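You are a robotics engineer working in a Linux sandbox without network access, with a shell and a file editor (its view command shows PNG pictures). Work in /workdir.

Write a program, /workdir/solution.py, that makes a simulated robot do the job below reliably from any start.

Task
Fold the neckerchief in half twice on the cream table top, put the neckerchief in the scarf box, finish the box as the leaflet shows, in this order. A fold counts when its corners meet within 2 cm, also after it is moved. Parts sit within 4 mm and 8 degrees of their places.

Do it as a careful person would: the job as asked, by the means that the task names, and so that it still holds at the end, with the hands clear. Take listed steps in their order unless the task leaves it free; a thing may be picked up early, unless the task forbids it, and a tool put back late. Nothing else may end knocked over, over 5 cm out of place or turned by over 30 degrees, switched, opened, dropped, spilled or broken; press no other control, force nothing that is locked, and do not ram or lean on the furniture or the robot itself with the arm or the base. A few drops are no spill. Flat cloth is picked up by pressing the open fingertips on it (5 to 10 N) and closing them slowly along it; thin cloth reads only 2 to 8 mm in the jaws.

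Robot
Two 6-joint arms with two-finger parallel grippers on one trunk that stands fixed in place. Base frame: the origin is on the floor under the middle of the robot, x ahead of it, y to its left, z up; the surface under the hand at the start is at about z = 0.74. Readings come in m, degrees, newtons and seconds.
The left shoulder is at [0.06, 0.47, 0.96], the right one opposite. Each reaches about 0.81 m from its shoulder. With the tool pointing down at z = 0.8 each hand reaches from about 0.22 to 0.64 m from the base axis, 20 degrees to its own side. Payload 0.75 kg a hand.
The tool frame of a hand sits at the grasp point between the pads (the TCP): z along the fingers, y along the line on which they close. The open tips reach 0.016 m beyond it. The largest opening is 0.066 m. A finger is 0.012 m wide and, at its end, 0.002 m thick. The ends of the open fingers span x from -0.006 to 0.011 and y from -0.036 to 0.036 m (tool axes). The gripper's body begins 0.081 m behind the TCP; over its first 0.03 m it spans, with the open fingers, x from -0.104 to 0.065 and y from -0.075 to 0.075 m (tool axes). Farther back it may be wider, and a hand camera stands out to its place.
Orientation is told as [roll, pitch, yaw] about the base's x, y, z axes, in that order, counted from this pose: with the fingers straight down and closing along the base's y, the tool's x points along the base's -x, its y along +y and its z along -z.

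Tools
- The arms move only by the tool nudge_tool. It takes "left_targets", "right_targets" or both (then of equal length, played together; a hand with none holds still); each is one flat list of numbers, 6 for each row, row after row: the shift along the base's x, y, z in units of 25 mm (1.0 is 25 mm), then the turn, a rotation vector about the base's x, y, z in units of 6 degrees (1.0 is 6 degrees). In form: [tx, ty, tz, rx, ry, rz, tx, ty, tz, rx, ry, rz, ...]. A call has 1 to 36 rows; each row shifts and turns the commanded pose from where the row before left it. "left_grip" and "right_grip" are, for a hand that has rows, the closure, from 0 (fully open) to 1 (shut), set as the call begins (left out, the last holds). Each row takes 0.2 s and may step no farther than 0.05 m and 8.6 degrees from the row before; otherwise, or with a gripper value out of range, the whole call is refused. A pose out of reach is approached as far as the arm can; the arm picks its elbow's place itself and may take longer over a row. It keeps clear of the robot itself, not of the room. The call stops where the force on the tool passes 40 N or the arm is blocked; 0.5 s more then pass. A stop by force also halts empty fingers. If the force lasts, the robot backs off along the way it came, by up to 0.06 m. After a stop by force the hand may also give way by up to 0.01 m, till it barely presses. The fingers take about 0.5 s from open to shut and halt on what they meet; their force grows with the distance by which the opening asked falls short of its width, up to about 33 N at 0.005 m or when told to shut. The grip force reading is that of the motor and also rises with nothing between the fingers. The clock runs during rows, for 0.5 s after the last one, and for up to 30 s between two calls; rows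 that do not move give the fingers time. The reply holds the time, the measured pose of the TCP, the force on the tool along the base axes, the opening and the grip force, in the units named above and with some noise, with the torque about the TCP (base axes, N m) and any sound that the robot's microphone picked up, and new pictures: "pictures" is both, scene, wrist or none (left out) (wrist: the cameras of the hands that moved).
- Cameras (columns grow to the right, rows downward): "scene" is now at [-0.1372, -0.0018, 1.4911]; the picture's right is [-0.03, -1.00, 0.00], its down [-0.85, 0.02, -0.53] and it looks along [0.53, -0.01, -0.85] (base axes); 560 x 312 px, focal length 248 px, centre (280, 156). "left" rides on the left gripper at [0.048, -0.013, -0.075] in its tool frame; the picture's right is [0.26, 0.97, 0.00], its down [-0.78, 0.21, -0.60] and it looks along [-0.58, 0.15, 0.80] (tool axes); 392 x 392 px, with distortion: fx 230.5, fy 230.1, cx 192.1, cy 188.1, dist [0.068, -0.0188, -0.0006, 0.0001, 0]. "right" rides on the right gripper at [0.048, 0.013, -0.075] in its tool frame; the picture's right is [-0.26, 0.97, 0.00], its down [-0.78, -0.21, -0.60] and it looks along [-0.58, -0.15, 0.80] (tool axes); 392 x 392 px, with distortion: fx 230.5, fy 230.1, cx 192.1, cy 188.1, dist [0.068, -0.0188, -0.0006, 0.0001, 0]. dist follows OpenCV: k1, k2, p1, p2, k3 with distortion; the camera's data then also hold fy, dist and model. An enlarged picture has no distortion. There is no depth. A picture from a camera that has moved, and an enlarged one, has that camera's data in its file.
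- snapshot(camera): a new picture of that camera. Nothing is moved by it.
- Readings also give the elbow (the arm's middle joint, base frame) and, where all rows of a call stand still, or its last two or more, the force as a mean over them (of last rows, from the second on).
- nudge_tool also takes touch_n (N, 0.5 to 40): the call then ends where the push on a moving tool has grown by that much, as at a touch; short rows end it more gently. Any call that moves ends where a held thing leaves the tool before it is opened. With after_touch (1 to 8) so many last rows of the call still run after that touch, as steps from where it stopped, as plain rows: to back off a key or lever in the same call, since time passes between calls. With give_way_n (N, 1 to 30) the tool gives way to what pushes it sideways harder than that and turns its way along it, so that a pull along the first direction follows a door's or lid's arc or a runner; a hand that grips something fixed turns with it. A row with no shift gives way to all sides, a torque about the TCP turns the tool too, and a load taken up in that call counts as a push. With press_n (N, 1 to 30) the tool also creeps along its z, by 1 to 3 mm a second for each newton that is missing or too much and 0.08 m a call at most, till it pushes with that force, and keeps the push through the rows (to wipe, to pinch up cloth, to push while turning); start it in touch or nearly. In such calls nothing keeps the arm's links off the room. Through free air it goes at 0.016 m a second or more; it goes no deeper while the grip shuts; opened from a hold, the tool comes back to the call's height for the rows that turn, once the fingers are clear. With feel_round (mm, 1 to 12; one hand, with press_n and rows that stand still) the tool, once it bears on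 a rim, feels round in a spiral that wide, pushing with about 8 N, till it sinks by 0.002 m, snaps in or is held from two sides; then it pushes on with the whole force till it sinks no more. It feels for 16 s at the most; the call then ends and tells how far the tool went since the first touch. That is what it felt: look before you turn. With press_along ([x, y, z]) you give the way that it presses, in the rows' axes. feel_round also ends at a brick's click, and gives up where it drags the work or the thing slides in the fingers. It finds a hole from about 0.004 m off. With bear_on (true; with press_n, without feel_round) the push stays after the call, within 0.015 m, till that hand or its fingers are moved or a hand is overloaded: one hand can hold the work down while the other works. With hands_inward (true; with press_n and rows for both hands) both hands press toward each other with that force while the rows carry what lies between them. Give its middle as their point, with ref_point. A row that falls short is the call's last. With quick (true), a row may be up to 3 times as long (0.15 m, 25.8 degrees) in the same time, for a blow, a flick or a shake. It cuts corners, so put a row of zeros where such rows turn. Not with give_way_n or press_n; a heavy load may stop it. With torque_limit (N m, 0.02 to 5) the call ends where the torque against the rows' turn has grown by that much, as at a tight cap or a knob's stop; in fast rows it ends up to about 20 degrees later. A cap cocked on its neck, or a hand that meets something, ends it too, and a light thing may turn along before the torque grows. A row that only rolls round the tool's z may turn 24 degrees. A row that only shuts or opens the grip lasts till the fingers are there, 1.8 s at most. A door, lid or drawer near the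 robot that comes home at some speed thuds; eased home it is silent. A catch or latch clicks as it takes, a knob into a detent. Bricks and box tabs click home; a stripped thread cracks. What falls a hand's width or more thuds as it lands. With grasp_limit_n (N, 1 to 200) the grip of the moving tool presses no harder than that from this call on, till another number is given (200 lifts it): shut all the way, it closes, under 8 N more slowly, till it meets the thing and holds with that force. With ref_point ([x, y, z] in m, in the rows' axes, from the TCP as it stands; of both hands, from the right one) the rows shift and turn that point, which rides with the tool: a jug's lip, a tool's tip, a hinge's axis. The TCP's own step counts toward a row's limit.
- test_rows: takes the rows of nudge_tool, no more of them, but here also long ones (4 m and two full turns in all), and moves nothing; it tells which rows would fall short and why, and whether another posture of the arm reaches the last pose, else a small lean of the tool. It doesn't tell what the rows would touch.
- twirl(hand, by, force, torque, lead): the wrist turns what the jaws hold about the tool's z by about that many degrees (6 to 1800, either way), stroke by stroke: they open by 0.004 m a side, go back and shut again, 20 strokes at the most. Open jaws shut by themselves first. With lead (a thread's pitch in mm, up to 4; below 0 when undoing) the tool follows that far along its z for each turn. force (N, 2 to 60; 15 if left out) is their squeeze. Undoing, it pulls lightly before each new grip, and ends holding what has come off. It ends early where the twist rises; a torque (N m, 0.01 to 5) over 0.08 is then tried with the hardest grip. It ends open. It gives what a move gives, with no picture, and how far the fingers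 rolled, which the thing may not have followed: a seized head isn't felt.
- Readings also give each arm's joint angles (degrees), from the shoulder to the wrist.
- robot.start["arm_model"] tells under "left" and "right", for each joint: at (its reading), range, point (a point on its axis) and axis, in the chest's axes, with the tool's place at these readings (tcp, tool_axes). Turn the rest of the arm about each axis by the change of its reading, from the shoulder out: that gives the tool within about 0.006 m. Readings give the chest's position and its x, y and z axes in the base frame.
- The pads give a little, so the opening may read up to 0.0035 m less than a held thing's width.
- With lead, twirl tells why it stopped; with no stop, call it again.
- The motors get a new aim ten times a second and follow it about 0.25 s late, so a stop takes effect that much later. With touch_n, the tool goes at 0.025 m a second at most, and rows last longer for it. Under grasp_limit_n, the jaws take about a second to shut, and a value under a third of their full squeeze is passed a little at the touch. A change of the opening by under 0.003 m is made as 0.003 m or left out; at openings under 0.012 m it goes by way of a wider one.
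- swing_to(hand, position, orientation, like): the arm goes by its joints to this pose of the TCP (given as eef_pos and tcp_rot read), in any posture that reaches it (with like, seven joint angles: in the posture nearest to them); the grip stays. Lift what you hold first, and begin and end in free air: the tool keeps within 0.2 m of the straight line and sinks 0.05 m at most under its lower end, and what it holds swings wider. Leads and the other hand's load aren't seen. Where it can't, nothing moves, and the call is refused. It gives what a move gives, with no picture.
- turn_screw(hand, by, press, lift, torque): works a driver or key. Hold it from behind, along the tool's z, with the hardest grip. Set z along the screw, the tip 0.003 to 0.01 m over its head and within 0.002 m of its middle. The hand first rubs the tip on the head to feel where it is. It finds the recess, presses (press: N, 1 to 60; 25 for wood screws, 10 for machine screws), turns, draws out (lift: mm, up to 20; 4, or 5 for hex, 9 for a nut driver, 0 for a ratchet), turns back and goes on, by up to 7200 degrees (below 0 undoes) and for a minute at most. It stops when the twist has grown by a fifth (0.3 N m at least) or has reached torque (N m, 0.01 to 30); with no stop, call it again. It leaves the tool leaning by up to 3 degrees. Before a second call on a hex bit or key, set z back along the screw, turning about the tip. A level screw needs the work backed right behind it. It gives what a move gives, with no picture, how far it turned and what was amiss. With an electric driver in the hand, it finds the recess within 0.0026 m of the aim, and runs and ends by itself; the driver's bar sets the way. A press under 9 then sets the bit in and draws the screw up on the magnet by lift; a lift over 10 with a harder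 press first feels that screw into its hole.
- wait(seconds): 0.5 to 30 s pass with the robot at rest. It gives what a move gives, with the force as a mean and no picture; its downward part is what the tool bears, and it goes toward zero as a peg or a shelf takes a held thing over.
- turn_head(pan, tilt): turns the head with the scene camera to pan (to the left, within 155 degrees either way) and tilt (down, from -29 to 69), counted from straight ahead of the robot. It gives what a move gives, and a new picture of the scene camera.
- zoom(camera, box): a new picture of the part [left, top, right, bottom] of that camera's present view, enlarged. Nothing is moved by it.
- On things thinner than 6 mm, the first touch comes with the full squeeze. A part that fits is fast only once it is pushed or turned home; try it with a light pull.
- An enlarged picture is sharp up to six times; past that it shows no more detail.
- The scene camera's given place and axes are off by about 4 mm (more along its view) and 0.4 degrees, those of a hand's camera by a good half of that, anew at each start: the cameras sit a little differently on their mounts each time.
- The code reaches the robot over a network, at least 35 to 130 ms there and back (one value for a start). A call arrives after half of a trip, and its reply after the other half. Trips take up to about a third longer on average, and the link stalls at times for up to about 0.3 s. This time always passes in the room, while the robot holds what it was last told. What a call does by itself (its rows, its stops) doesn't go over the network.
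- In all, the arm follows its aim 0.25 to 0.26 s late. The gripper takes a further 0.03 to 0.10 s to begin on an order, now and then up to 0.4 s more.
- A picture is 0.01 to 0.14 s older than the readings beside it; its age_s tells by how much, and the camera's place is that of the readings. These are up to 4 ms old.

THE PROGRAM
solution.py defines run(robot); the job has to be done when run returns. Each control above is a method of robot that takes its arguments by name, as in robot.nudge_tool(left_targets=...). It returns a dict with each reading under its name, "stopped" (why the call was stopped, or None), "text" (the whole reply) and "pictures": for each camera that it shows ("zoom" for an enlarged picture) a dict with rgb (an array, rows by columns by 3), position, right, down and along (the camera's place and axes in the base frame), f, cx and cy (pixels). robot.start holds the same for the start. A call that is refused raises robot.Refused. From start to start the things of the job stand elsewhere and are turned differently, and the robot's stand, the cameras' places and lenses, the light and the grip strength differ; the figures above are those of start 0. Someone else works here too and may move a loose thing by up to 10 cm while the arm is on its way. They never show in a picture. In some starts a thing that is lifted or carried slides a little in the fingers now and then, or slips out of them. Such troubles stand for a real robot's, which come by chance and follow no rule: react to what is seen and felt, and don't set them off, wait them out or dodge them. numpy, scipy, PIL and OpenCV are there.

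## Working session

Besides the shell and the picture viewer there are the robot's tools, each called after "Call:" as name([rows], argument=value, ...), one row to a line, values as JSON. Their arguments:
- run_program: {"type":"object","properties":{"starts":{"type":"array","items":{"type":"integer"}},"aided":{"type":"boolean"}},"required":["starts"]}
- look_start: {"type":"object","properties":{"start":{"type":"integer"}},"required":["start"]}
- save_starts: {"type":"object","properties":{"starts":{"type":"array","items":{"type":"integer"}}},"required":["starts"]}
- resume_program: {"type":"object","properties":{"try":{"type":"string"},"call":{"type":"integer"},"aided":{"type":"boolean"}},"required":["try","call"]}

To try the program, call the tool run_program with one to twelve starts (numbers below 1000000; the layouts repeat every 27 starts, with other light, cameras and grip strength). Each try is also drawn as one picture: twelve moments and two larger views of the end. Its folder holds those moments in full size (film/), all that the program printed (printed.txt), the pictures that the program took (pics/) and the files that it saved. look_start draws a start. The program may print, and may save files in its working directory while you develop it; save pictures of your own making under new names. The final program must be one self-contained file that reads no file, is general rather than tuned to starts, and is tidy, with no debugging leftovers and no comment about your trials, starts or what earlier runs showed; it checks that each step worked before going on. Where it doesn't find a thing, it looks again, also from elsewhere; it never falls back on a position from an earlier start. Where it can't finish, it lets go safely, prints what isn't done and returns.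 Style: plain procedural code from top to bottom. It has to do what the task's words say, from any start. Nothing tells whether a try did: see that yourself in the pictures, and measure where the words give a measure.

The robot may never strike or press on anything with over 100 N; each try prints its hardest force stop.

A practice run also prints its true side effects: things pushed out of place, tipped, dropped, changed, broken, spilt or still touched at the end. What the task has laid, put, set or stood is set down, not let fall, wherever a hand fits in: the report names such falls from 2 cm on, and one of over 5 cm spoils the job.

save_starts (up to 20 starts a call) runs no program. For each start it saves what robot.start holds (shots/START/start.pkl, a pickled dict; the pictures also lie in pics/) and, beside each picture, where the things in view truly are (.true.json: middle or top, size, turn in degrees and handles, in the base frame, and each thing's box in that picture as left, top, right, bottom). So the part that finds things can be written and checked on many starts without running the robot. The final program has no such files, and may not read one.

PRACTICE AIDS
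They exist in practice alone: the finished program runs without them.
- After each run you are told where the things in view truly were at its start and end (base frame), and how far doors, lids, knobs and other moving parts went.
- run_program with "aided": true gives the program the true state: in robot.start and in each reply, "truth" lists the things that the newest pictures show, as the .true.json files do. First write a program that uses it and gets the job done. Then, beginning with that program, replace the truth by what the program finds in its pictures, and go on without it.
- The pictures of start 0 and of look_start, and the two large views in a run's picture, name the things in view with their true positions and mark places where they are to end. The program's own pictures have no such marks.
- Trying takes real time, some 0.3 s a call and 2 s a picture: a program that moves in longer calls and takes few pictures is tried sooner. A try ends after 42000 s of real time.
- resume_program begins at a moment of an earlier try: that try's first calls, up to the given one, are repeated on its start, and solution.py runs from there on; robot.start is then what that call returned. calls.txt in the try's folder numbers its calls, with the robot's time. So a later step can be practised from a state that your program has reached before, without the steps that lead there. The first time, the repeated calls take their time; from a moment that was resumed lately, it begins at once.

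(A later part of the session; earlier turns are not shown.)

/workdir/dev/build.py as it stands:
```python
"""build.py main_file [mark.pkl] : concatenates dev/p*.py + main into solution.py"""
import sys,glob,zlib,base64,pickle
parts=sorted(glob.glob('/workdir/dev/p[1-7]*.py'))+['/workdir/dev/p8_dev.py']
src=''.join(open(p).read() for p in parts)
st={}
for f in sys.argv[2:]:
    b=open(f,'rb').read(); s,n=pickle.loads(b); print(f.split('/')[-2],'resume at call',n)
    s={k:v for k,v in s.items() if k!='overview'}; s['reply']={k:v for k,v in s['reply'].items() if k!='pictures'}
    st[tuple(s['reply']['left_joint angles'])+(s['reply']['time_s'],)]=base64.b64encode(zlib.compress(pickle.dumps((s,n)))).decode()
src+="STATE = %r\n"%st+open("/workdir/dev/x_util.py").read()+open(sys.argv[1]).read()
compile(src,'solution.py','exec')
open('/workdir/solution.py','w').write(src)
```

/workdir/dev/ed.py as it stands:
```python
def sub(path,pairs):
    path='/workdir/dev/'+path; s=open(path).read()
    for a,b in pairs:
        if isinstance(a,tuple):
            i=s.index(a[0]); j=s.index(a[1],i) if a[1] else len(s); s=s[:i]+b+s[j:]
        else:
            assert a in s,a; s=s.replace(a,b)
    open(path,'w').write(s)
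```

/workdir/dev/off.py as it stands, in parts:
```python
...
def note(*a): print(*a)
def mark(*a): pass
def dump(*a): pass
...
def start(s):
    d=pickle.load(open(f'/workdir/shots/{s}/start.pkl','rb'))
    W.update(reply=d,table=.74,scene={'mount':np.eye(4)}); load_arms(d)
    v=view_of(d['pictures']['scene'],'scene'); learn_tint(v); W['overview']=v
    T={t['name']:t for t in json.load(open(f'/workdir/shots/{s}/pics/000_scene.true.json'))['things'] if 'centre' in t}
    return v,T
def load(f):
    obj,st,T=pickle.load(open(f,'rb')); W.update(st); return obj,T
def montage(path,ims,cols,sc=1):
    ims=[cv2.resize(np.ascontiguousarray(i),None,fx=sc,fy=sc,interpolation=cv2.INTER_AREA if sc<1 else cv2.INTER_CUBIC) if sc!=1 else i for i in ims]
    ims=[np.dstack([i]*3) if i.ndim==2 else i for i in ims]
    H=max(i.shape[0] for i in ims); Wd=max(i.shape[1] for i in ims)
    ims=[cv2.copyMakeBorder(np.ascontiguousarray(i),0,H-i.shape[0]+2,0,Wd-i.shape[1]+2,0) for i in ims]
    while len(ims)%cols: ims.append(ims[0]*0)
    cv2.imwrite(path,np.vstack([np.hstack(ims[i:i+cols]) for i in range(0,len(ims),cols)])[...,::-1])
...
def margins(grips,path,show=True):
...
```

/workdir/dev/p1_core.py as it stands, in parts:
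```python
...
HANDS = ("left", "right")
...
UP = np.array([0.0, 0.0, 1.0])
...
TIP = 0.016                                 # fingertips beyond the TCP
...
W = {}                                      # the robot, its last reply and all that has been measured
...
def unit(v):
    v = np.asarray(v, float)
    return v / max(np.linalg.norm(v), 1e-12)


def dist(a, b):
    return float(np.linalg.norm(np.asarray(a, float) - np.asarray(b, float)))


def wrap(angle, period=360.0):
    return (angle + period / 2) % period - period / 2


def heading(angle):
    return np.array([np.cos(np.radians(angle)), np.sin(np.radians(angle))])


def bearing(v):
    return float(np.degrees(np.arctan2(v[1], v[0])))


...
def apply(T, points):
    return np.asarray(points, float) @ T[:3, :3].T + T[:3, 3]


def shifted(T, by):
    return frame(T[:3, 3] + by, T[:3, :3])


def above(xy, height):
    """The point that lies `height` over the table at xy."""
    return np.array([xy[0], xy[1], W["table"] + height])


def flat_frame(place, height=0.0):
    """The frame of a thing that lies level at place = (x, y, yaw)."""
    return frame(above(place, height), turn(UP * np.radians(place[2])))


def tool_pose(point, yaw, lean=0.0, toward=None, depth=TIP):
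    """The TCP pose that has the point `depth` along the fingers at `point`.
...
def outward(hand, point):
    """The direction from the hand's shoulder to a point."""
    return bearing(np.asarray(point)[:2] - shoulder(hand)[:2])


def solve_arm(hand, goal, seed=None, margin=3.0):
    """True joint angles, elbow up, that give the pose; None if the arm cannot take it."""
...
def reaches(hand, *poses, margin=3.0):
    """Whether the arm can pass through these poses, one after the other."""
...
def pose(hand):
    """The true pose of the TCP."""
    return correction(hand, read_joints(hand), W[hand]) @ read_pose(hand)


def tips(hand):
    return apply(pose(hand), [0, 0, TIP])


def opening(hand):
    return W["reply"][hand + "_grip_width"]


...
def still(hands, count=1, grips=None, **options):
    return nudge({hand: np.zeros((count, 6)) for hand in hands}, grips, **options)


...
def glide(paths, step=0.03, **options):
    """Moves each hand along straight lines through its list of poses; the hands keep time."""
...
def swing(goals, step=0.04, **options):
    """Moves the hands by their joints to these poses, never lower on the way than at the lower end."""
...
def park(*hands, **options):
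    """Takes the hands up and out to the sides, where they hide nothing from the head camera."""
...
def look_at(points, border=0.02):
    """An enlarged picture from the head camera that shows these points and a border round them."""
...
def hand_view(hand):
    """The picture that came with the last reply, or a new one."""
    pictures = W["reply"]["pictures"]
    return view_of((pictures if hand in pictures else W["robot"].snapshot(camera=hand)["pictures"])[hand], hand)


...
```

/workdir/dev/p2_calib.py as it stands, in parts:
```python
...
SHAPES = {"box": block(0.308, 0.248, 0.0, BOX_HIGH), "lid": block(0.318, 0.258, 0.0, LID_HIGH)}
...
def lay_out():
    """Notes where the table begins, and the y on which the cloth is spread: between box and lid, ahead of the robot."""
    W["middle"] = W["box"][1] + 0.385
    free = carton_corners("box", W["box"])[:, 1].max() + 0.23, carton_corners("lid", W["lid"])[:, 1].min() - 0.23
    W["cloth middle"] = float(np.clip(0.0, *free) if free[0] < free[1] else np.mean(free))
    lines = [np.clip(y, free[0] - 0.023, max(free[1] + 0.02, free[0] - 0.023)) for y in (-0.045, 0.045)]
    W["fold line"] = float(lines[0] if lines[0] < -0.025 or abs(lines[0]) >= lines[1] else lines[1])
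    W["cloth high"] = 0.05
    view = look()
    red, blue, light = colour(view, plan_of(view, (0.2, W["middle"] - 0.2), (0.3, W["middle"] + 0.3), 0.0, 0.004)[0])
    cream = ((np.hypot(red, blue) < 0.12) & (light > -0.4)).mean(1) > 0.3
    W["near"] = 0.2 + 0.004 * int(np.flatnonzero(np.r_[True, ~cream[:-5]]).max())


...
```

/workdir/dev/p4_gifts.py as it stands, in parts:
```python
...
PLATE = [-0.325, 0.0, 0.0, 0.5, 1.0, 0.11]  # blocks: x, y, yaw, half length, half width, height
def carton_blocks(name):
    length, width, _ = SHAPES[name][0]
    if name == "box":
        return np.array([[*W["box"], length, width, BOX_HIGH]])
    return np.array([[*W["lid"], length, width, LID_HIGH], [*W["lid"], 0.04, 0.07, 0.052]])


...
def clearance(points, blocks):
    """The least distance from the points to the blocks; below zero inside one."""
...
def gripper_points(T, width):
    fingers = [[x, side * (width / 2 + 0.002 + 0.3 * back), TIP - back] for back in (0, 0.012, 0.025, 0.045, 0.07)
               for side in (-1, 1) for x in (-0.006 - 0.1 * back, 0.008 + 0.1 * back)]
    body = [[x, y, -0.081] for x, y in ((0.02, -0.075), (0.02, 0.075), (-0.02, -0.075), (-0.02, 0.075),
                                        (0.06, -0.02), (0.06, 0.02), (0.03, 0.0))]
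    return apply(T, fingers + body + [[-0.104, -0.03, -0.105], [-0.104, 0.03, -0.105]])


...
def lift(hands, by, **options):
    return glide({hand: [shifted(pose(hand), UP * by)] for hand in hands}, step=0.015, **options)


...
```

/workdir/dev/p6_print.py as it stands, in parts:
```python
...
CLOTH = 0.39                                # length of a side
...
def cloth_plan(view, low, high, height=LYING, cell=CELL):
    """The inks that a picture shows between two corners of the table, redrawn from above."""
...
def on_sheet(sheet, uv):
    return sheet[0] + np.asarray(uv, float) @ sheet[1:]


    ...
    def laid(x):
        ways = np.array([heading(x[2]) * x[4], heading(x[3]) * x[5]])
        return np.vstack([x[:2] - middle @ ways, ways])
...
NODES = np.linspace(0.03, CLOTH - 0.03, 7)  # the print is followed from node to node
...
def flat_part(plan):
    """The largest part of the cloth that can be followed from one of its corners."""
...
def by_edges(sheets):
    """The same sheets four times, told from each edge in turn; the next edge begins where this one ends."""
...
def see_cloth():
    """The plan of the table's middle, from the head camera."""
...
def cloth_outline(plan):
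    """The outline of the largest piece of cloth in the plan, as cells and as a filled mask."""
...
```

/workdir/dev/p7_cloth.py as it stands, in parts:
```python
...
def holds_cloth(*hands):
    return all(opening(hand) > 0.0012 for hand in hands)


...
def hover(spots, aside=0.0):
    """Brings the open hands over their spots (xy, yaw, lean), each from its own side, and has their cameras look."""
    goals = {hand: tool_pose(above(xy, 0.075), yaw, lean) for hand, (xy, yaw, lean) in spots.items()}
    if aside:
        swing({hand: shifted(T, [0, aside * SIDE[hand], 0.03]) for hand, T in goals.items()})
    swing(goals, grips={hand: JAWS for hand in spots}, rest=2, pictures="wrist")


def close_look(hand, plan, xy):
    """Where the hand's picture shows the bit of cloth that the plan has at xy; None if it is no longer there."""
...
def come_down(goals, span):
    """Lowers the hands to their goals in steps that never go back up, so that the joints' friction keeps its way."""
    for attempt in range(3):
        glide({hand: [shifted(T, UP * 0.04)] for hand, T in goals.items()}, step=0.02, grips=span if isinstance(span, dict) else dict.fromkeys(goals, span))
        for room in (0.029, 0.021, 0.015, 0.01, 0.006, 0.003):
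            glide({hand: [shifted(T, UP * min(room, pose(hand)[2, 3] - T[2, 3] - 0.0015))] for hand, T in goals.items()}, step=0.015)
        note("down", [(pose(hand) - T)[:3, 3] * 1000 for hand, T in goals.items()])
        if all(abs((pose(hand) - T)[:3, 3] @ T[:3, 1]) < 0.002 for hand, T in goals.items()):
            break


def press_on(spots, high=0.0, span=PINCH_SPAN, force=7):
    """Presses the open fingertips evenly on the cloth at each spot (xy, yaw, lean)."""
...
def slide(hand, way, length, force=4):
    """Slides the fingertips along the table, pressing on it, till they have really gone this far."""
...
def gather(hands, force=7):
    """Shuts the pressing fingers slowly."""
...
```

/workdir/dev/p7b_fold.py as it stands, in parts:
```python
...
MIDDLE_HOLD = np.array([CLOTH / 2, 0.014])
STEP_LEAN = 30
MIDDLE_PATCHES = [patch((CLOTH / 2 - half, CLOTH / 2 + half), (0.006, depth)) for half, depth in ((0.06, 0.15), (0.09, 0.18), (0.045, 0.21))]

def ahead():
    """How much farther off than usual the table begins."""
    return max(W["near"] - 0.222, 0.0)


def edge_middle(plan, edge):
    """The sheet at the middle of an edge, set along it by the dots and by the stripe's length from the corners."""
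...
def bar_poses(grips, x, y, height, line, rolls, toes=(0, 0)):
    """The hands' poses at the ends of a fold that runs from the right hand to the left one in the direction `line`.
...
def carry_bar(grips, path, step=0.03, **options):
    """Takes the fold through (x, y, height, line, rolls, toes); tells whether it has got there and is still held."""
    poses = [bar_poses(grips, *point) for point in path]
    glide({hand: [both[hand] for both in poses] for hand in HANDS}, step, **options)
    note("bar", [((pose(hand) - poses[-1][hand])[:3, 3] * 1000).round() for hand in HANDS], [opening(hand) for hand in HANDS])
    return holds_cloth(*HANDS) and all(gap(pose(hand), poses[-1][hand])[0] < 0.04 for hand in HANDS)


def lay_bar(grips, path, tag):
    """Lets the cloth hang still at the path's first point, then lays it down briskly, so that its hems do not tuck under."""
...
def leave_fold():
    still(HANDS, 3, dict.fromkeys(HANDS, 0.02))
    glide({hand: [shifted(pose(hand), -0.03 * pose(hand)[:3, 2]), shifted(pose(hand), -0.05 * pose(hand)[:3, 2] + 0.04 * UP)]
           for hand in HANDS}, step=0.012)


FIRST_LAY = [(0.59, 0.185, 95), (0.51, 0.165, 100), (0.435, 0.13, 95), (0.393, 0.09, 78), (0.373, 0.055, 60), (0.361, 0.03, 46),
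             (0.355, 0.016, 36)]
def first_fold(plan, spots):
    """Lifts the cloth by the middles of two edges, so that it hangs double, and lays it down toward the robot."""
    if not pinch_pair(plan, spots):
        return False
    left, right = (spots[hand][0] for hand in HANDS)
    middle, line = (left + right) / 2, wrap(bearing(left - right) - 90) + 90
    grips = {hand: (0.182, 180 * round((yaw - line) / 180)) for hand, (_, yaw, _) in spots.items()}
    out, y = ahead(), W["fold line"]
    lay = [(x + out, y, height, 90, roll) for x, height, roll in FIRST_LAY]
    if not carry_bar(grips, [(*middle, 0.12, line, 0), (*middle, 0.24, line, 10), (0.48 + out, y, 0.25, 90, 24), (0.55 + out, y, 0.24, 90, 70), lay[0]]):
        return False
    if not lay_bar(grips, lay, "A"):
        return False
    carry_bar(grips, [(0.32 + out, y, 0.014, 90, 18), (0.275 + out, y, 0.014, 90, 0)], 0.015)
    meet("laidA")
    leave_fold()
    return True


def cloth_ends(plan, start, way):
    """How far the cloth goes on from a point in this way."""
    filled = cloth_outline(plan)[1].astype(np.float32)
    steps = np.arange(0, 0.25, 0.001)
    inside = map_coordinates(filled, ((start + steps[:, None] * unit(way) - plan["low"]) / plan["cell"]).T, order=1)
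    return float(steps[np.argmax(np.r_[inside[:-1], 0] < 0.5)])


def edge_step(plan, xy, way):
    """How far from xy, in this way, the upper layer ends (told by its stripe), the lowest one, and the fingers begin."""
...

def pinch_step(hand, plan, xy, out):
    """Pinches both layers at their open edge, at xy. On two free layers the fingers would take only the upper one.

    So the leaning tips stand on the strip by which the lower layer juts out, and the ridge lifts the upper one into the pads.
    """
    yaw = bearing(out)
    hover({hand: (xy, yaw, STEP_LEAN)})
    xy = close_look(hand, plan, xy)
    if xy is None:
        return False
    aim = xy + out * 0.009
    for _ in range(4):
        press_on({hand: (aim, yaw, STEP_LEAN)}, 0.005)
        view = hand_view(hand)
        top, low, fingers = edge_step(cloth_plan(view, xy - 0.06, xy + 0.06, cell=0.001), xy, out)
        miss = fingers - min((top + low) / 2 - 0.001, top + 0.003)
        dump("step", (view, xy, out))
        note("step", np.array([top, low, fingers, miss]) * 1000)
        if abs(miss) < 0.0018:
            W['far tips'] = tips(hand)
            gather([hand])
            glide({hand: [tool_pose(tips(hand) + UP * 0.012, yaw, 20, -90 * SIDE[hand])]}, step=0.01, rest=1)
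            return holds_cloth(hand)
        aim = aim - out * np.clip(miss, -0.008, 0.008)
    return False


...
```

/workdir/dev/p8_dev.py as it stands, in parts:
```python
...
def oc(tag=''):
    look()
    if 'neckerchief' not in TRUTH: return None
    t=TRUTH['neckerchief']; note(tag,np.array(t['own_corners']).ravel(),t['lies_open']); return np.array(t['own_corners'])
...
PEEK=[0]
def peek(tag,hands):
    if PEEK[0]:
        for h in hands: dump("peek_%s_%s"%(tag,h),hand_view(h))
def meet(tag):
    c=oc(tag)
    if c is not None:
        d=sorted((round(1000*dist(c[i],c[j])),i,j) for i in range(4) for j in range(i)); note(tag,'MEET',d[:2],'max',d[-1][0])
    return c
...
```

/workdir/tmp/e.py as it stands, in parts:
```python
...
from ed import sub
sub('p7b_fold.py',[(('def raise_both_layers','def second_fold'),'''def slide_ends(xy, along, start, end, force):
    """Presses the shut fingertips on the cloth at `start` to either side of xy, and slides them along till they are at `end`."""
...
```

```bash
cd /workdir; cat tmp/many.py; python3 tmp/many.py 1 'step|DRAWN|tips|length|bar|hang|laid|fold2|EXC|!!|ok|pinched|far now' 2 1
```

```text
import sys,re; sys.path.insert(0,'/workdir/dev')
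from off import *
n=int(sys.argv[1]); pat=sys.argv[2]; ims=[]
for d in sorted(glob.glob('/workdir/runs/*'))[-n:]:
    print('==',d.split('/')[-1])
    L=open(d+'/log.txt').read()
    for l in L.split('\n'):
        if re.search(pat+'|!!|PICK|no dir',l) and not ('!!' in l and (bang:=globals().get('bang',0)+1)>4): print(re.sub(r'array|np.float64|np.int64','',re.sub(' +',' ',l))[:230])
    if 'EXC' in L: print(L[L.index('EXC'):][-500:])
    for f in sorted(glob.glob(d+'/*_x.pkl'))[-1:]:
        for v in load(f)[0]:
            im=v['rgb'].copy(); im=cv2.resize(im,(312,312),interpolation=cv2.INTER_AREA) if im.shape[0]==392 else im
            cv2.putText(im,d.split('/')[-1],(3,16),0,.5,(255,255,0),1); ims.append(im)
if ims: montage('/workdir/tmp/a.png',ims,int(sys.argv[3]) if len(sys.argv)>3 else 3,float(sys.argv[4]) if len(sys.argv)>4 else .8)
== 091_start19
347 #196 close look right [-0.377 0. ] 0.00
357 #206 step [0.507 7.5 3.75 0.746]
363 #207 pinched [('right', 0.002)]
365 #210 DRAWN far [ 17. -23. 16. -21. 22. 22. 20. 22.]
365 #210 far now [ 0.457 -0.048 0.746] [ 0.465 -0.047 0.748]
372 #212 close look left [-6.84 2.13] 0.30
391 #223 pinched [('left', 0.0055)]
391 #223 tips [ 0.272 -0.048 0.741] [ 0.458 -0.048 0.745]
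391 #224 DRAWN near [ -3. -21. -4. -20. 7. 19. 5. 18.]
391 #224 length 0.1953509891917023
398 #225 bar [([-2., -1., -8.]), ([ 2., 2., -8.])] [0.0022, 0.002]
400 #226 bar [([-2., 0., -7.]), ([-3., 4., -4.])] [0.0022, 0.002]
400 #227 hangB [0.635 0.104 0.772 0.634 0.117 0.767 0.584 0.074 0.741 0.607 0.074 0.75 ] 0.09
400 #227 MARK hangB 227
403 #228 bar [([ 1., 5., -3.]), ([-4., -8., 4.])] [0.0022, 0.002]
403 #229 laidB [0.554 0.004 0.745 0.553 0.018 0.746 0.55 0.025 0.741 0.56 0.013 0.741] 0.23
403 #229 laidB MEET [(9, 2, 1), (10, 3, 1)] max 22
411 #231 ok True
419 #234 fold2 [0.554 0.004 0.745 0.553 0.017 0.746 0.55 0.025 0.741 0.56 0.013 0.741] 0.27
419 #234 fold2 MEET [(9, 3, 1), (10, 2, 1)] max 22
419 #235 MARK fold2 235
```

```bash
cd /workdir; grep -E "MARK|stuck|pressed" runs/091_start19/log.txt
```

```text
357 #205 pressed [array([5.268, 3.755, 6.842])]
382 #221 pressed [array([ 0.129, -1.645,  0.108])]
390 #222 stuck [0.0076]
391 #224 MARK heldB 224
400 #227 MARK hangB 227
419 #235 MARK fold2 235
```

View /workdir/tmp/a.png

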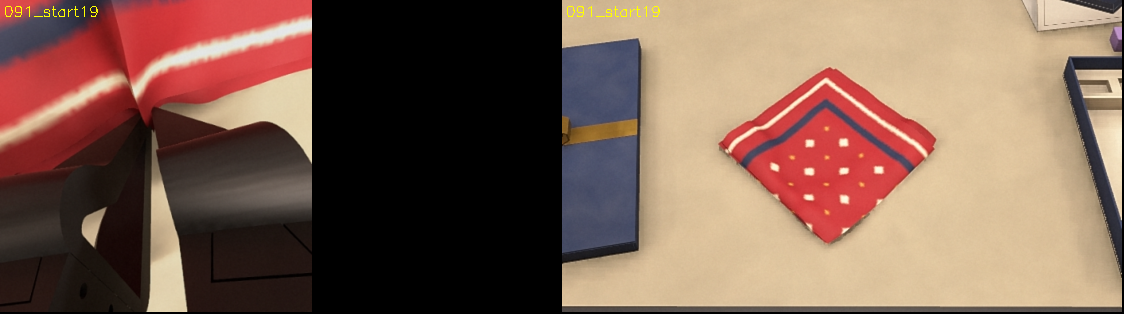

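```bash
cd /workdir; cat > tmp/k4.py <<'E'
import sys; sys.path.insert(0,'/workdir/dev')
from off import *
s,n=pickle.load(open('/workdir/runs/088_start19/mark_fold1.pkl','rb')); W.update(s)
def mq(h,T):
    q=solve_arm(h,T,None,-30)
    return None if q is None else np.degrees(q).round()
for y in (-.08,-.045,.047):
    print(y,'far',[(l,mq('right',tool_pose(above((.46,y),.006),0,l))) for l in (30,40)])
    print(y,'near',[(l,mq('left',tool_pose(above((.274,y),.002),0,l)),round(clearance(gripper_points(tool_pose(above((.274,y),.002),0,l),.045),np.array([PLATE])),3)) for l in (0,8,15)])
grips = {"left": (.091, 180), "right": (.091, 180)}
def path(y0,end,line,R=78):
    back=heading(line-90); end=np.array(end); middle=np.array([.366,y0]); k=(y0+.045)*250
    layB=[(.235,.195,R,(12,15)),(.155,.17,R+4,(12,15)),(.08,.13,R,(14,15)),(.038,.09,(R-22,R-8),(14,15)),(.018,.055,(R-44,R-16),(12,13)),(.006,.03,(R-62,R-22),(10,11)),(0,.018,(R-72,R-28),(10,10))]
    lay = [(*(end + way * back), height, line, rolls, toes) for way, height, rolls, toes in layB]
    return [(*middle,.01,180,(0,30+k),(0,8)),(*middle, 0.06, 180, (0, 32+k), (0, 8)), (*(middle+[.005,.01]), 0.13, 180, (-5, 40+k), (2, 8)), (*(middle+[.02,.025]), 0.22, 170, (0, 50+k), (5, 10)),
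     (*(end + 0.15 * back), 0.23, line+5, (40, 62), (10, 15)), (*lay[0][:2], 0.22, *lay[0][3:])]+lay
for y0,end,line in [(-.075,(.39,-.08),122),(-.075,(.39,-.07),120),(-.075,(.39,-.06),115),(-.045,(.385,-.035),135),(-.045,(.39,-.04),130),(.047,(.37,.03),150),(.047,(.37,.02),140),(.047,(.365,.01),135)]:
    print(y0,end,line); margins(grips,path(y0,end,line))
E
python3 tmp/k4.py
```

```text
-0.08 far [(30, array([ 54.,  47.,  83., -40.,  39.,  83.])), (40, array([ 57.,  47.,  88., -61.,  38., 104.]))]
-0.08 near [(0, array([69., 68., 33., -0., 79., 69.]), 0.039), (8, array([72., 64., 41., -8., 72., 74.]), 0.026), (15, array([ 74.,  62.,  46., -16.,  68.,  80.]), 0.016)]
-0.045 far [(30, array([ 56.,  51.,  73., -37.,  44.,  80.])), (40, array([ 59.,  51.,  78., -56.,  42.,  99.]))]
-0.045 near [(0, array([68., 57., 55., -0., 68., 68.]), 0.039), (8, array([71., 55., 60., -9., 63., 74.]), 0.026), (15, array([ 73.,  54.,  64., -17.,  59.,  81.]), 0.016)]
0.047 far [(30, array([ 61.,  72.,  30., -29.,  65.,  70.])), (40, array([ 64.,  69.,  41., -43.,  58.,  83.]))]
0.047 near [(0, array([63., 41., 87., -0., 52., 64.]), 0.039), (8, array([ 67.,  40.,  91., -11.,  47.,  74.]), 0.026), (15, array([ 70.,  39.,  93., -21.,  44.,  84.]), 0.016)]
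-0.075 (0.39, -0.08) 122
left 5h 11h 16e 14e 28h 26h 21h 16h 17h 20h 23h 23h
right 19h 25h 31h 12s 10s 12s 15f 12f 12f 9f 6f 6f
-0.075 (0.39, -0.07) 120
left 5h 11h 16e 15e 30h 27h 22h 19h 19h 23h 25h 25h
right 19h 25h 31h 9s 7s 10s 10f 7f 7f 3f 0f -1f
-0.075 (0.39, -0.06) 115
left 5h 11h 16e 16e 30h 28h 25h 22h 23h 27h 28h 27h
right 19h 25h 31h 3s 2s 9s 0f -4f -5f -9f -13f -15f
-0.045 (0.385, -0.035) 135
left 14h 20h 30h 33e 36h 33h 24h 17h 18h 21h 25h 28h
right 17h 23h 29h 22s 13h 11h 14h 25h 30f 30s 24s 17s
-0.045 (0.39, -0.04) 130
left 14h 20h 30h 32e 35h 32h 25h 19h 19h 23h 26h 28h
right 17h 23h 29h 18s 10s 10s 13s 21f 22f 21f 18f 17s
0.047 (0.37, 0.03) 150
left 30h 37h 47h 36p 31p 31p 23p 20h 20h 24h 30h 34h
right 6h 13h 18h -99X -99X -99X -99X -99X -99X -99X -99X -99X
0.047 (0.37, 0.02) 140
left 30h 37h 47h 42p 40p 40p 31p 23h 24h 28h 32h 33s
right 6h 13h 18h 21h -99X -99X -99X -99X -99X -99X -99X -99X
0.047 (0.365, 0.01) 135
left 30h 37h 47h 43p 43h 40h 31h 24h 25h 29h 33h 32s
right 6h 13h 18h 19s 8h 6h 10s 22f 22f 21f 19f 13s
```

```bash
cd /workdir; python3 - <<'E'
import sys; sys.path.insert(0,'dev')
from ed import sub
sub('p7b_fold.py',[(('def pinch_step',None),'''def pinch_step(plan, xy, out):
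    """The right hand pinches both layers at their open edge. On two free layers it would take only the upper one.

    So the leaning tips stand on the strip by which the lower layer juts out, and its ridge lifts the upper one into the pads.
    """
    yaw, aim = bearing(out), 0.009
    lean = next((lean for lean in (30, 34, 38) if reaches("right", tool_pose(above(xy + out * 0.02, 0.0), yaw, lean))), 42)
    hover({"right": (xy, yaw, lean)})
    xy = close_look("right", plan, xy)
    for _ in range(4 * (xy is not None)):
        press_on({"right": (xy + out * aim, yaw, lean)}, 0.005)
        view = hand_view("right")
        top, low, fingers = edge_step(cloth_plan(view, xy - 0.06, xy + 0.06, cell=0.001), xy, out)
        miss = fingers - min((top + low) / 2 - 0.001, top + 0.003)
        dump("step", (view, xy, out))
        note("step", np.array([top, low, fingers, miss]) * 1000)
        if abs(miss) < 0.0018:
            gather(["right"])
            return holds_cloth("right")
        aim -= np.clip(miss, -0.008, 0.008)
    return False


def second_lay(y):
    """The way of a fold that runs away from the robot at y: it is turned aslant, where both hands can roll back, and laid."""
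    *end, line = (np.interp(y, (-0.075, -0.045, 0.047), values)
                  for values in ((0.39, 0.387, 0.355), (-0.08, -0.045, 0.025), (123, 130, 137)))
    return [(*(end + way * heading(line - 90)), height, line, rolls, toes) for way, height, rolls, toes in OPT["layB"]]


def second_fold(plan, rim, spine, out):
    """Lifts the doubled cloth by the middles of its open edge and of its fold, and lays it down again."""
    if not pinch_step(plan, rim, out):
        return False
    yaw, aside = bearing(out), 41 + 250 * rim[1]
    grips = {"left": (0.0, 180), "right": (0.0, 180)}
    glide({"right": [bar_poses(grips, *tips("right")[:2], 0.016, yaw + 180, aside, (0, 8))["right"]]}, step=0.01, rest=1)
    xy = spine + out * 0.011
    lean = next((lean for lean in (0, 4) if reaches("left", tool_pose(above(xy, 0.0), yaw, lean))), 8)
    hover({"left": (xy, yaw, lean)}, 0.1)
    seen = close_look("left", plan, xy)
    press_on({"left": (xy if seen is None else seen, yaw, lean)}, 0.002)
    length = dist(tips("left")[:2], tips("right")[:2])
    gather(["left"])
    note("length", length)
    mark("heldB")
    if not holds_cloth(*HANDS):
        return False
    grips = dict.fromkeys(HANDS, (length / 2, 180))
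    middle, lay = (tips("left") + tips("right"))[:2] / 2, second_lay(W["fold line"])
    if not carry_bar(grips, [(*middle, 0.06, yaw + 180, (0, aside), (lean, 8)), (*(middle + [0.005, 0.01]), 0.13, 180, (-5, aside + 10), (4, 8)),
                             (*(middle + [0.02, 0.025]), 0.22, 170, (0, aside + 20), (5, 10)),
                             (*lay[1][:2], 0.23, lay[0][3] + 5, (40, 68), (10, 15)), (*lay[0][:2], 0.22, *lay[0][3:]), lay[0]]):
        return False
    if not lay_bar(grips, lay, "B"):
        return False
    meet("laidB")
    leave_fold()
    return True
'''),('STEP_LEAN = 30\n',''),('(0.275 + out, y, 0.014, 90, 0)','(0.262 + out, y, 0.014, 90, 0)')])
sub('p2_calib.py',[(('    lines = [np.clip','    W["cloth high"]'),'''    W["fold line"] = float(np.clip(-0.045, free[0] - 0.027, max(free[1] + 0.028, free[0] - 0.027)))
''')])
E
cat > tmp/k5.py <<'E'
import sys; sys.path.insert(0,'/workdir/dev')
from off import *
R=78
OPT=dict(layB=[(.235,.195,R,(12,15)),(.155,.17,R+4,(12,15)),(.08,.13,R,(14,15)),(.038,.09,(R-22,R-8),(14,15)),(.018,.055,(R-44,R-16),(12,13)),(.006,.03,(R-62,R-22),(10,11)),(0,.018,(R-72,R-28),(10,10))])
for s in range(27):
    v,_=start(s); T={t['name']:t for t in json.load(open(f'/workdir/shots/{s}/pics/000_scene.true.json'))['things']}
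    b=T['scarf box']; l=T['scarf box lid']; W['box']=np.array([.39 if 'centre' not in b else b['centre'][0],b.get('centre',b.get('top'))[1],0]); W['lid']=np.r_[l['centre'][:2],l['yaw']+90]
    globals()['look']=lambda:v; lay_out(); y=W['fold line']; lay=second_lay(y); grips=dict.fromkeys(HANDS,(.091,180)); middle=np.array([.352+ahead(),y]); aside=41+250*y
    path=[(*middle, 0.016, 180, (0, aside), (0, 8)),(*middle, 0.06, 180, (0, aside), (0, 8)), (*(middle + [0.005, 0.01]), 0.13, 180, (-5, aside + 10), (4, 8)),
      (*(middle + [0.02, 0.025]), 0.22, 170, (0, aside + 20), (5, 10)),(*lay[1][:2], 0.23, lay[0][3] + 5, (40, 68), (10, 15)), (*lay[0][:2], 0.22, *lay[0][3:])]+lay
    blocks=np.vstack([carton_blocks(n) for n in SHAPES]); 
    c=min(clearance(gripper_points(P,0.02),blocks) for p in path for P in bar_poses(grips,*p).values())
    hems=min(clearance([above(P[:3,3]+TIP*P[:3,2],0.)],blocks) for p in lay for P in bar_poses(grips,*p).values())
    g1={'left':(.182,180),'right':(.182,0)}; p1=[(.48+ahead(),y,.25,90,24),(.55+ahead(),y,.24,90,70)]+[(x+ahead(),y,h,90,r) for x,h,r in FIRST_LAY+[(.32,.014,18),(.262,.014,0)]]
    c1=min(clearance(gripper_points(P,0.02),blocks) for p in p1 for P in bar_poses(g1,*p).values())
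    q=solve_arm('right',tool_pose(above((.445+ahead(),y),.006),0,38),None,-30); q2=solve_arm('left',tool_pose(above((.262+ahead(),y),.002),0,4),None,-30)
    print(s,'y %.3f near %.3f'%(y,W['near']),list(margins(grips,path,0).values()),'clear %.3f hems %.3f'%(c,hems),'F1',list(margins(g1,p1,0).values()),'%.3f'%c1,np.degrees([q[1],q2[1]]).round())
E
python3 tmp/k5.py | tr -d "'"
```

```text
Traceback (most recent call last):
  File "/workdir/tmp/k5.py", line 8, in <module>
    globals()['look']=lambda:v; lay_out(); y=W['fold line']; lay=second_lay(y); grips=dict.fromkeys(HANDS,(.091,180)); middle=np.array([.352+ahead(),y]); aside=41+250*y
                                ~~~~~~~^^
  File "/workdir/dev/p2_calib.py", line 172, in lay_out
    view = look()
  File "/workdir/dev/p1_core.py", line 389, in look
    W["overview"] = view_of(W["robot"].snapshot(camera="scene")["pictures"]["scene"], "scene")
                            ~^^^^^^^^^
KeyError: 'robot'
```

```bash
cd /workdir; sed -i "s/globals()\['look'\]=lambda:v/off.look=lambda:v; off.OPT=OPT/; s/^from off import \*/from off import *; import off/" tmp/k5.py; python3 tmp/k5.py | tr -d "'"
```

```text
0 y -0.045 near 0.220 [(17, h), (11, s)] clear 0.020 hems 0.146 F1 [(12, P), (12, P)] 0.014 [49. 54.]
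1 y -0.045 near 0.220 [(17, h), (11, s)] clear 0.020 hems 0.093 F1 [(12, P), (12, P)] 0.014 [49. 54.]
2 y 0.042 near 0.224 [(22, P), (5, h)] clear 0.008 hems 0.106 F1 [(14, P), (14, P)] 0.001 [65. 40.]
3 y -0.045 near 0.228 [(17, h), (11, s)] clear 0.020 hems 0.117 F1 [(18, P), (14, s)] 0.014 [50. 55.]
4 y 0.042 near 0.228 [(22, P), (5, h)] clear 0.008 hems 0.118 F1 [(15, s), (18, P)] 0.001 [65. 40.]
5 y -0.074 near 0.212 [(10, h), (10, f)] clear 0.020 hems 0.048 F1 [(12, P), (12, P)] 0.012 [46. 61.]
6 y -0.045 near 0.228 [(16, h), (11, s)] clear 0.092 hems 0.037 F1 [(18, P), (14, s)] 0.025 [50. 55.]
7 y -0.045 near 0.224 [(17, h), (11, s)] clear 0.020 hems 0.052 F1 [(14, P), (14, P)] 0.014 [49. 54.]
8 y -0.045 near 0.224 [(17, h), (11, s)] clear 0.020 hems 0.079 F1 [(14, P), (14, P)] 0.014 [49. 54.]
9 y -0.045 near 0.220 [(17, h), (11, s)] clear 0.020 hems 0.070 F1 [(12, P), (12, P)] 0.014 [49. 54.]
10 y -0.045 near 0.224 [(17, h), (11, s)] clear 0.020 hems 0.078 F1 [(14, P), (14, P)] 0.014 [49. 54.]
11 y -0.008 near 0.224 [(22, h), (10, s)] clear 0.020 hems 0.120 F1 [(14, P), (14, P)] 0.001 [55. 47.]
12 y -0.045 near 0.248 [(15, h), (11, s)] clear 0.044 hems 0.079 F1 [(22, h), (14, s)] 0.049 [51. 56.]
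13 y -0.045 near 0.212 [(17, h), (11, s)] clear 0.020 hems 0.091 F1 [(12, P), (12, P)] 0.014 [49. 54.]
14 y -0.045 near 0.220 [(17, h), (11, s)] clear 0.044 hems 0.069 F1 [(12, P), (12, P)] 0.049 [49. 54.]
15 y -0.008 near 0.228 [(22, h), (10, s)] clear 0.020 hems 0.099 F1 [(18, P), (18, P)] 0.001 [55. 48.]
16 y -0.045 near 0.228 [(16, h), (11, s)] clear 0.092 hems 0.033 F1 [(18, P), (15, s)] 0.055 [50. 55.]
17 y -0.045 near 0.220 [(17, h), (11, s)] clear 0.020 hems 0.100 F1 [(12, P), (12, P)] 0.014 [49. 54.]
18 y -0.045 near 0.212 [(17, h), (11, s)] clear 0.020 hems 0.056 F1 [(12, P), (12, P)] 0.014 [49. 54.]
19 y -0.045 near 0.220 [(17, h), (11, s)] clear 0.044 hems 0.090 F1 [(12, P), (12, P)] 0.049 [49. 54.]
20 y 0.042 near 0.228 [(22, P), (5, h)] clear 0.008 hems 0.120 F1 [(15, s), (18, P)] 0.001 [65. 40.]
21 y -0.045 near 0.220 [(17, h), (11, s)] clear 0.044 hems 0.046 F1 [(12, P), (12, P)] 0.058 [49. 54.]
22 y -0.045 near 0.220 [(17, h), (11, s)] clear 0.020 hems -0.017 F1 [(12, P), (12, P)] 0.014 [49. 54.]
23 y -0.045 near 0.216 [(17, h), (11, s)] clear 0.020 hems 0.077 F1 [(12, P), (12, P)] 0.014 [49. 54.]
24 y -0.045 near 0.232 [(16, h), (11, s)] clear 0.092 hems 0.011 F1 [(22, P), (14, s)] 0.014 [50. 55.]
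25 y -0.045 near 0.220 [(17, h), (11, s)] clear 0.020 hems 0.063 F1 [(12, P), (12, P)] 0.014 [49. 54.]
26 y -0.045 near 0.228 [(17, h), (11, s)] clear 0.020 hems 0.145 F1 [(18, P), (15, s)] 0.014 [50. 55.]
```

```bash
cd /workdir; python3 - <<'E'
import sys; sys.path.insert(0,'dev')
from ed import sub
sub('p2_calib.py',[(('    W["fold line"]','    W["cloth high"]'),'''    W["fold line"] = float(max(np.clip(free[1], -0.075, -0.045), free[0] - 0.025))
''')])
sub('p7b_fold.py',[('lay = [(x + out, y, height, 90, roll) for x, height, roll in FIRST_LAY]','lay = [(x + out, y, height, 90, roll, (-5, -5)) for x, height, roll in FIRST_LAY]')])
open('dev/p7b_fold.py','a').write('''

def square_of(plan, way):
    """The middle of the folded cloth, and that one of its own directions which is nearest to `way`."""
    middle, _, angle = cv2.minAreaRect((plan["low"] + cloth_outline(plan)[0] * plan["cell"]).astype(np.float32))
    return np.array(middle), way + wrap(angle - way, 90)


def scoop_fold(plan, way):
    """The right hand slides one finger under the last fold and shuts, while the left one holds the cloth down.

    way: from the fold into the cloth. Gives the direction in which the fingers lean, or None.
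    """
    middle, way = square_of(plan, way)
    edge = middle - heading(way) * cloth_ends(plan, middle, -heading(way))
    toward, span = max(way, outward("right", edge) + 25), 0.035
    slant = 1 / np.cos(np.radians(toward - way))
    holding = tool_pose(above(middle + 0.02 * heading(way), 0.006), -70, 12)
    scooping = tool_pose(above(edge + heading(toward) * (0.354 * span - 0.011 * slant), 0.002 + 0.354 * span), toward - 90, 45, toward)
    for hand, T, width, bear in (("left", holding, 0.05, True), ("right", scooping, span, False)):
        swing({hand: shifted(T, UP * 0.07)}, grips={hand: width})
        come_down({hand: T}, width)
        still([hand], 6, press_n=4, press_along=[0, 0, -1], bear_on=bear)
    peek("scoop", ["right"])
    slide("right", heading(toward), OPT["slide"] * slant)
    peek("slid", ["right"])
    still(["right"], 10, {"right": 0}, press_n=5, press_along=[0, 0, -1], grasp_limit_n=8)
    note("scooped", opening("right"), way, toward)
    peek("scooped", ["right"])
    park("left")
    lift(["right"], 0.02)
    return (way, toward) if holds_cloth("right") else None


def draw_into_box(way, toward):
    """Draws the cloth by its fold over the box's wall, in line with the box, and leaves it in the compartment."""
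    middle, along = apply(flat_frame(W["box"]), [-0.03, 0, 0])[:2], 90 + wrap(W["box"][2], 90)
    start = tips("right")[:2]
    first = (start - middle) @ heading(along)

    def at(rest, height, lean, share):
        xy = middle + heading(along) * rest + (1 - share) * (start - middle - first * heading(along))
        turned = toward + share * (along - way)
        return tool_pose(above(xy, height), turned - 90, lean, turned)
    path = [at((first + 0.17) / 2, 0.06, 40, 0.6), at(0.12, 0.08, 35, 1.0), at(-0.02, 0.07, 30, 1.0)]
    glide({"right": path}, step=0.015, rest=1)
    meet("over")
    glide({"right": [at(-0.07, 0.05, 22, 1.0), at(-0.09, 0.025, 15, 1.0)]}, step=0.015, rest=1)
    held = holds_cloth("right")
    still(["right"], 3, {"right": 0.02})
    lift(["right"], 0.08)
    return held
''')
E
cat > dev/m_x.py <<'E'
R=78
OPT.update(slide=.028,layB=[(.235,.195,R,(12,15)),(.155,.17,R+4,(12,15)),(.08,.13,R,(14,15)),(.038,.09,(R-22,R-8),(14,15)),(.018,.055,(R-44,R-16),(12,13)),(.006,.03,(R-62,R-22),(10,11)),(0,.018,(R-72,R-28),(10,10))])
def read_fold():
    plan=see_cloth()
    if 'MOCK' in globals():
        globals().update(close_look=lambda h,p,xy:xy,edge_step=lambda *a:(0,.008,.003),square_of=lambda p,w:(np.array([.46,.02]),40),cloth_ends=lambda *a:.095,slide=lambda *a:0); return plan,np.array([.451,-.049]),np.array([0,1.]),np.array([.265,-.045])
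    edge=[e for e in by_edges(flat_part(plan)) if (3,0) in e and (3,2) in e][0]; sh=edge_middle(plan,edge); fold=edge[3,2]
    al=unit(sh[1])*np.sign(sh[1][1]); rim=on_sheet(sh,(CLOTH/2,0)); inner=on_sheet(fold,(CLOTH/2,NODES[2])); spine=inner+unit(fold[2])*cloth_ends(plan,inner,fold[2])
    return plan,rim,al,spine
def uv(tag,way):
    c=oc()
    if c is not None: c=c[:,:2]-c[:,:2].mean(0); note('UV',tag,(c@heading(way)*1000).round(),(c@heading(way-90)*1000).round())
@guarded
def run(V):
    W['box']=np.array([.388,-.4364,0]); lay_out(); park(*HANDS)
    plan,rim,al,spine=read_fold(); ok=second_fold(plan,rim,spine,heading(bearing(al)-90)); note('ok',ok)
    if opening('right')<.01: still(HANDS,3,dict.fromkeys(HANDS,.04))
    park(*HANDS); meet('fold2'); uv('fold2',40); plan=see_cloth(); V.append(plan['view']); mark('fold2')
    if ok:
        PEEK[0]=1; ways=scoop_fold(plan,40); meet('scooped')
        if ways: note('ok',draw_into_box(*ways)); park('right'); meet('boxed'); uv('boxed',90); V.append(look_at([above((.36,-.436),0)],.16)); mark('boxed')
E
python3 dev/build.py dev/m_x.py runs/088_start19/mark_fold1.pkl && python3 dev/mock.py runs/088_start19/mark_fold1.pkl v | tail -32
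```

```text
088_start19 resume at call 191
MOCK 227 right rows 24 q [-38. -10. 105.  -4.  83. -39.] step [3. 1. 1. 5. 3. 0.]
MOCK 231 left rows 25 q [ 45.  52.  51.   3.  65. -27.] step [3. 2. 2. 0. 1. 1.]
MOCK 232 left rows 2 q [ 45.  55.  53.   3.  61. -27.] step [0. 1. 1. 0. 2. 0.]
MOCK 233 left rows 1 q [ 45.  55.  53.   3.  60. -28.] step [0. 1. 0. 0. 1. 0.]
MOCK 240 right rows 21 q [ 45.  29. 107.  76.  22. -15.] step [4. 2. 0. 4. 3. 1.]
MOCK 241 right rows 2 q [ 45.  34. 107.  86.  22. -26.] step [0. 2. 0. 5. 0. 5.]
MOCK 242 right rows 1 q [ 45.  35. 107.  89.  22. -29.] step [0. 2. 0. 3. 0. 4.]
MOCK 243 right rows 1 q [ 45.  36. 107.  92.  22. -32.] step [0. 1. 0. 2. 0. 3.]
MOCK 244 right rows 1 q [ 45.  37. 106.  94.  22. -34.] step [0. 1. 0. 2. 0. 2.]
MOCK 245 right rows 1 q [ 45.  38. 106.  95.  22. -35.] step [0. 1. 0. 1. 0. 2.]
MOCK 246 right rows 1 q [ 45.  39. 106.  96.  22. -37.] step [0. 1. 0. 1. 0. 1.]
MOCK 248 right rows 2 q [ 45.  34. 107.  86.  22. -26.] step [0. 3. 0. 6. 0. 6.]
MOCK 249 right rows 1 q [ 45.  35. 107.  89.  22. -29.] step [0. 2. 0. 3. 0. 4.]
MOCK 250 right rows 1 q [ 45.  36. 107.  92.  22. -32.] step [0. 1. 0. 2. 0. 3.]
MOCK 251 right rows 1 q [ 45.  37. 106.  94.  22. -34.] step [0. 1. 0. 2. 0. 2.]
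MOCK 252 right rows 1 q [ 45.  38. 106.  95.  22. -35.] step [0. 1. 0. 1. 0. 2.]
MOCK 253 right rows 1 q [ 45.  39. 106.  96.  22. -37.] step [0. 1. 0. 1. 0. 1.]
MOCK 255 right rows 2 q [ 45.  34. 107.  86.  22. -26.] step [0. 3. 0. 6. 0. 6.]
MOCK 256 right rows 1 q [ 45.  35. 107.  89.  22. -29.] step [0. 2. 0. 3. 0. 4.]
MOCK 257 right rows 1 q [ 45.  36. 107.  92.  22. -32.] step [0. 1. 0. 2. 0. 3.]
MOCK 258 right rows 1 q [ 45.  37. 106.  94.  22. -34.] step [0. 1. 0. 2. 0. 2.]
MOCK 259 right rows 1 q [ 45.  38. 106.  95.  22. -35.] step [0. 1. 0. 1. 0. 2.]
MOCK 260 right rows 1 q [ 45.  39. 106.  96.  22. -37.] step [0. 1. 0. 1. 0. 1.]
MOCK 267 left rows 5 q [ 45.  50.  46.   2.  73. -26.] step [0. 2. 3. 0. 4. 0.]
MOCK 268 left rows 24 q [-39.  -9. 105.  -2.  84. -40.] step [4. 2. 2. 0. 0. 1.]
MOCK 269 right rows 2 q [ 45.  36. 107.  91.  22. -31.] step [0. 2. 0. 3. 0. 3.]
MOCK 271 right rows 30 q [ -9.  21. 116.  17.  66. -61.] step [2. 1. 1. 6. 3. 2.]
MOCK 273 right rows 8 q [-15.  22. 122.   7.  48. -63.] step [1. 0. 1. 2. 4. 1.]
MOCK 275 right rows 6 q [-15.  10. 119.   5.  62. -59.] step [0. 2. 1. 0. 2. 1.]
MOCK 276 right rows 1 q [-15.   7. 118.   5.  66. -58.] step [0. 3. 2. 0. 5. 1.]
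MOCK 277 right rows 6 q [-38. -10. 105.  -4.  83. -39.] step [4. 3. 2. 2. 3. 3.]
ok
```

```bash
cd /workdir; python3 - <<'E'
import sys; sys.path.insert(0,'dev')
from ed import sub
sub('p7_cloth.py',[('abs((pose(hand) - T)[:3, 3] @ T[:3, 1]) < 0.002','abs((pose(hand) - T)[:2, 3] @ T[:2, 1]) < 0.002')])
E
python3 dev/build.py dev/m_x.py runs/088_start19/mark_fold1.pkl && python3 dev/mock.py runs/088_start19/mark_fold1.pkl
```

```text
088_start19 resume at call 191
MOCK 222 right rows 10 q [ 40.  37. 116. 150.  25. -67.] step [ 1. 11. 31. 32. 17. 36.]
ok
```

Call:
resume_program(try="088_start19", call=191, aided=true)

```text
start 19: the program ran to its end; ended at 454 s after 69 calls; force stops 0; side effects: neckerchief is still touched; picture: runs/092_start19/film.png
truly, at the start (base frame, m): neckerchief middle [0.389, -0.093, 0.758], its own corners [[0.377, -0.002, 0.741], [0.346, -0.112, 0.741], [0.334, -0.251, 0.741], [0.467, -0.023, 0.741]], 25% lying open; cream table top top [0.56, -0.05, 0.74], turned -90.0 degrees; scarf box top [0.359, -0.435, 0.744], turned -90.0 degrees; scarf box lid middle [0.416, 0.382, 0.766], turned -80.0 degrees; scent bottle middle [0.715, 0.47, 0.756], turned -85.0 degrees; cedar block middle [0.382, 0.162, 0.755], turned -165.0 degrees; ring case middle [0.647, 0.144, 0.755], turned 137.0 degrees; guest soap middle [0.582, -0.187, 0.754], turned -100.0 degrees; lip balm middle [0.594, -0.357, 0.754], turned -74.0 degrees; scarf box middle [0.39, -0.435, 0.76], turned -90.0 degrees
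truly, at the end (base frame, m): neckerchief middle [0.437, 0.003, 0.744], its own corners [[0.564, -0.013, 0.744], [0.562, -0.017, 0.745], [0.563, -0.021, 0.741], [0.565, -0.017, 0.741]], 25% lying open; cream table top top [0.56, -0.05, 0.74], turned -90.0 degrees; scarf box top [0.359, -0.435, 0.744], turned -90.0 degrees; scarf box lid middle [0.416, 0.382, 0.766], turned -80.0 degrees; scent bottle middle [0.715, 0.47, 0.756], turned -85.0 degrees; cedar block middle [0.305, 0.549, 0.755], turned -90.0 degrees; ring case middle [0.622, 0.473, 0.755], turned -180.0 degrees; guest soap middle [0.601, -0.411, 0.754], turned -90.0 degrees; lip balm middle [0.596, -0.464, 0.754], turned -91.0 degrees; scarf box middle [0.39, -0.435, 0.76], turned -90.0 degrees
```

```bash
cd /workdir; python3 tmp/many.py 1 'step|UV|length|bar|hang|MEET|EXC|!!|ok|pinched|scoop|slide|MARK' 2 1
```

```text
== 092_start19
347 #195 close look right [-0.415 0.009] 0.00
357 #205 step [ 3.113 11. 5.25 -0.807]
363 #206 pinched [('right', 0.002)]
372 #209 close look left [ 3.325 -1.967] 0.13
388 #219 pinched [('left', 0.0041)]
388 #219 length 0.17864781816843808
388 #219 MARK heldB 219
394 #220 bar [([-1., -1., -7.]), ([ 2., 1., -5.])] [0.0039, 0.002]
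396 #221 bar [([ 0., -0., -7.]), ([-1., 4., -3.])] [0.0039, 0.002]
396 #222 hangB [0.656 0.075 0.771 0.665 0.084 0.78 0.62 0.037 0.753 0.62 0.039 0.755] 0.09
396 #222 MARK hangB 222
399 #223 bar [([-2., 6., -5.]), ([-6., -7., -1.])] [0.0038, 0.002]
399 #224 laidB MEET [(4, 3, 2), (5, 1, 0)] max 9
403 #226 ok True
409 #229 fold2 MEET [(4, 1, 0), (4, 3, 2)] max 9
409 #230 UV fold2 [ 3. -0. -3. 0.] [-3. -1. 2. 1.]
409 #231 MARK fold2 231
438 #251 slide [ 5.658 11.983 18.889] [-4.3, -4.6, 5.1]
440 #252 slide [11.911 29.262 16.936] [-3.4, -7.1, 7.4]
441 #253 slide [13.447 35.368 16.855] [-4.0, -6.6, 8.1]
445 #255 scooped 0.0 39.2894172668457 79.51052703224684
454 #260 scooped [ 0.564 -0.013 0.744 0.562 -0.017 0.745 0.563 -0.021 0.741 0.565 -0.017 0.741] 0.25
454 #260 scooped MEET [(4, 3, 2), (5, 1, 0)] max 9
```

```bash
cd /workdir; cat > tmp/pk2.py <<'E'
import sys; sys.path.insert(0,'/workdir/dev')
from off import *
d=sorted(glob.glob('/workdir/runs/*'))[-1] if len(sys.argv)<2 else sys.argv[1]
ims=[load(f)[0]['rgb'] for f in sorted(glob.glob(d+'/*peek*.pkl'))]
ims+=[v['rgb'] for f in sorted(glob.glob(d+'/*_x.pkl'))[-1:] for v in load(f)[0]]
montage('/workdir/tmp/a.png',ims,2 if len(ims)<5 else 3,.8)
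E
python3 tmp/pk2.py; grep -E "down|slide" runs/092_start19/log.txt | tail -5
```

```text
421 #239 down [array([1.489, 0.584, 2.207])]
434 #248 down [array([1.576, 0.492, 4.47 ])]
438 #251 slide [ 5.658 11.983 18.889] [-4.3, -4.6, 5.1]
440 #252 slide [11.911 29.262 16.936] [-3.4, -7.1, 7.4]
441 #253 slide [13.447 35.368 16.855] [-4.0, -6.6, 8.1]
```

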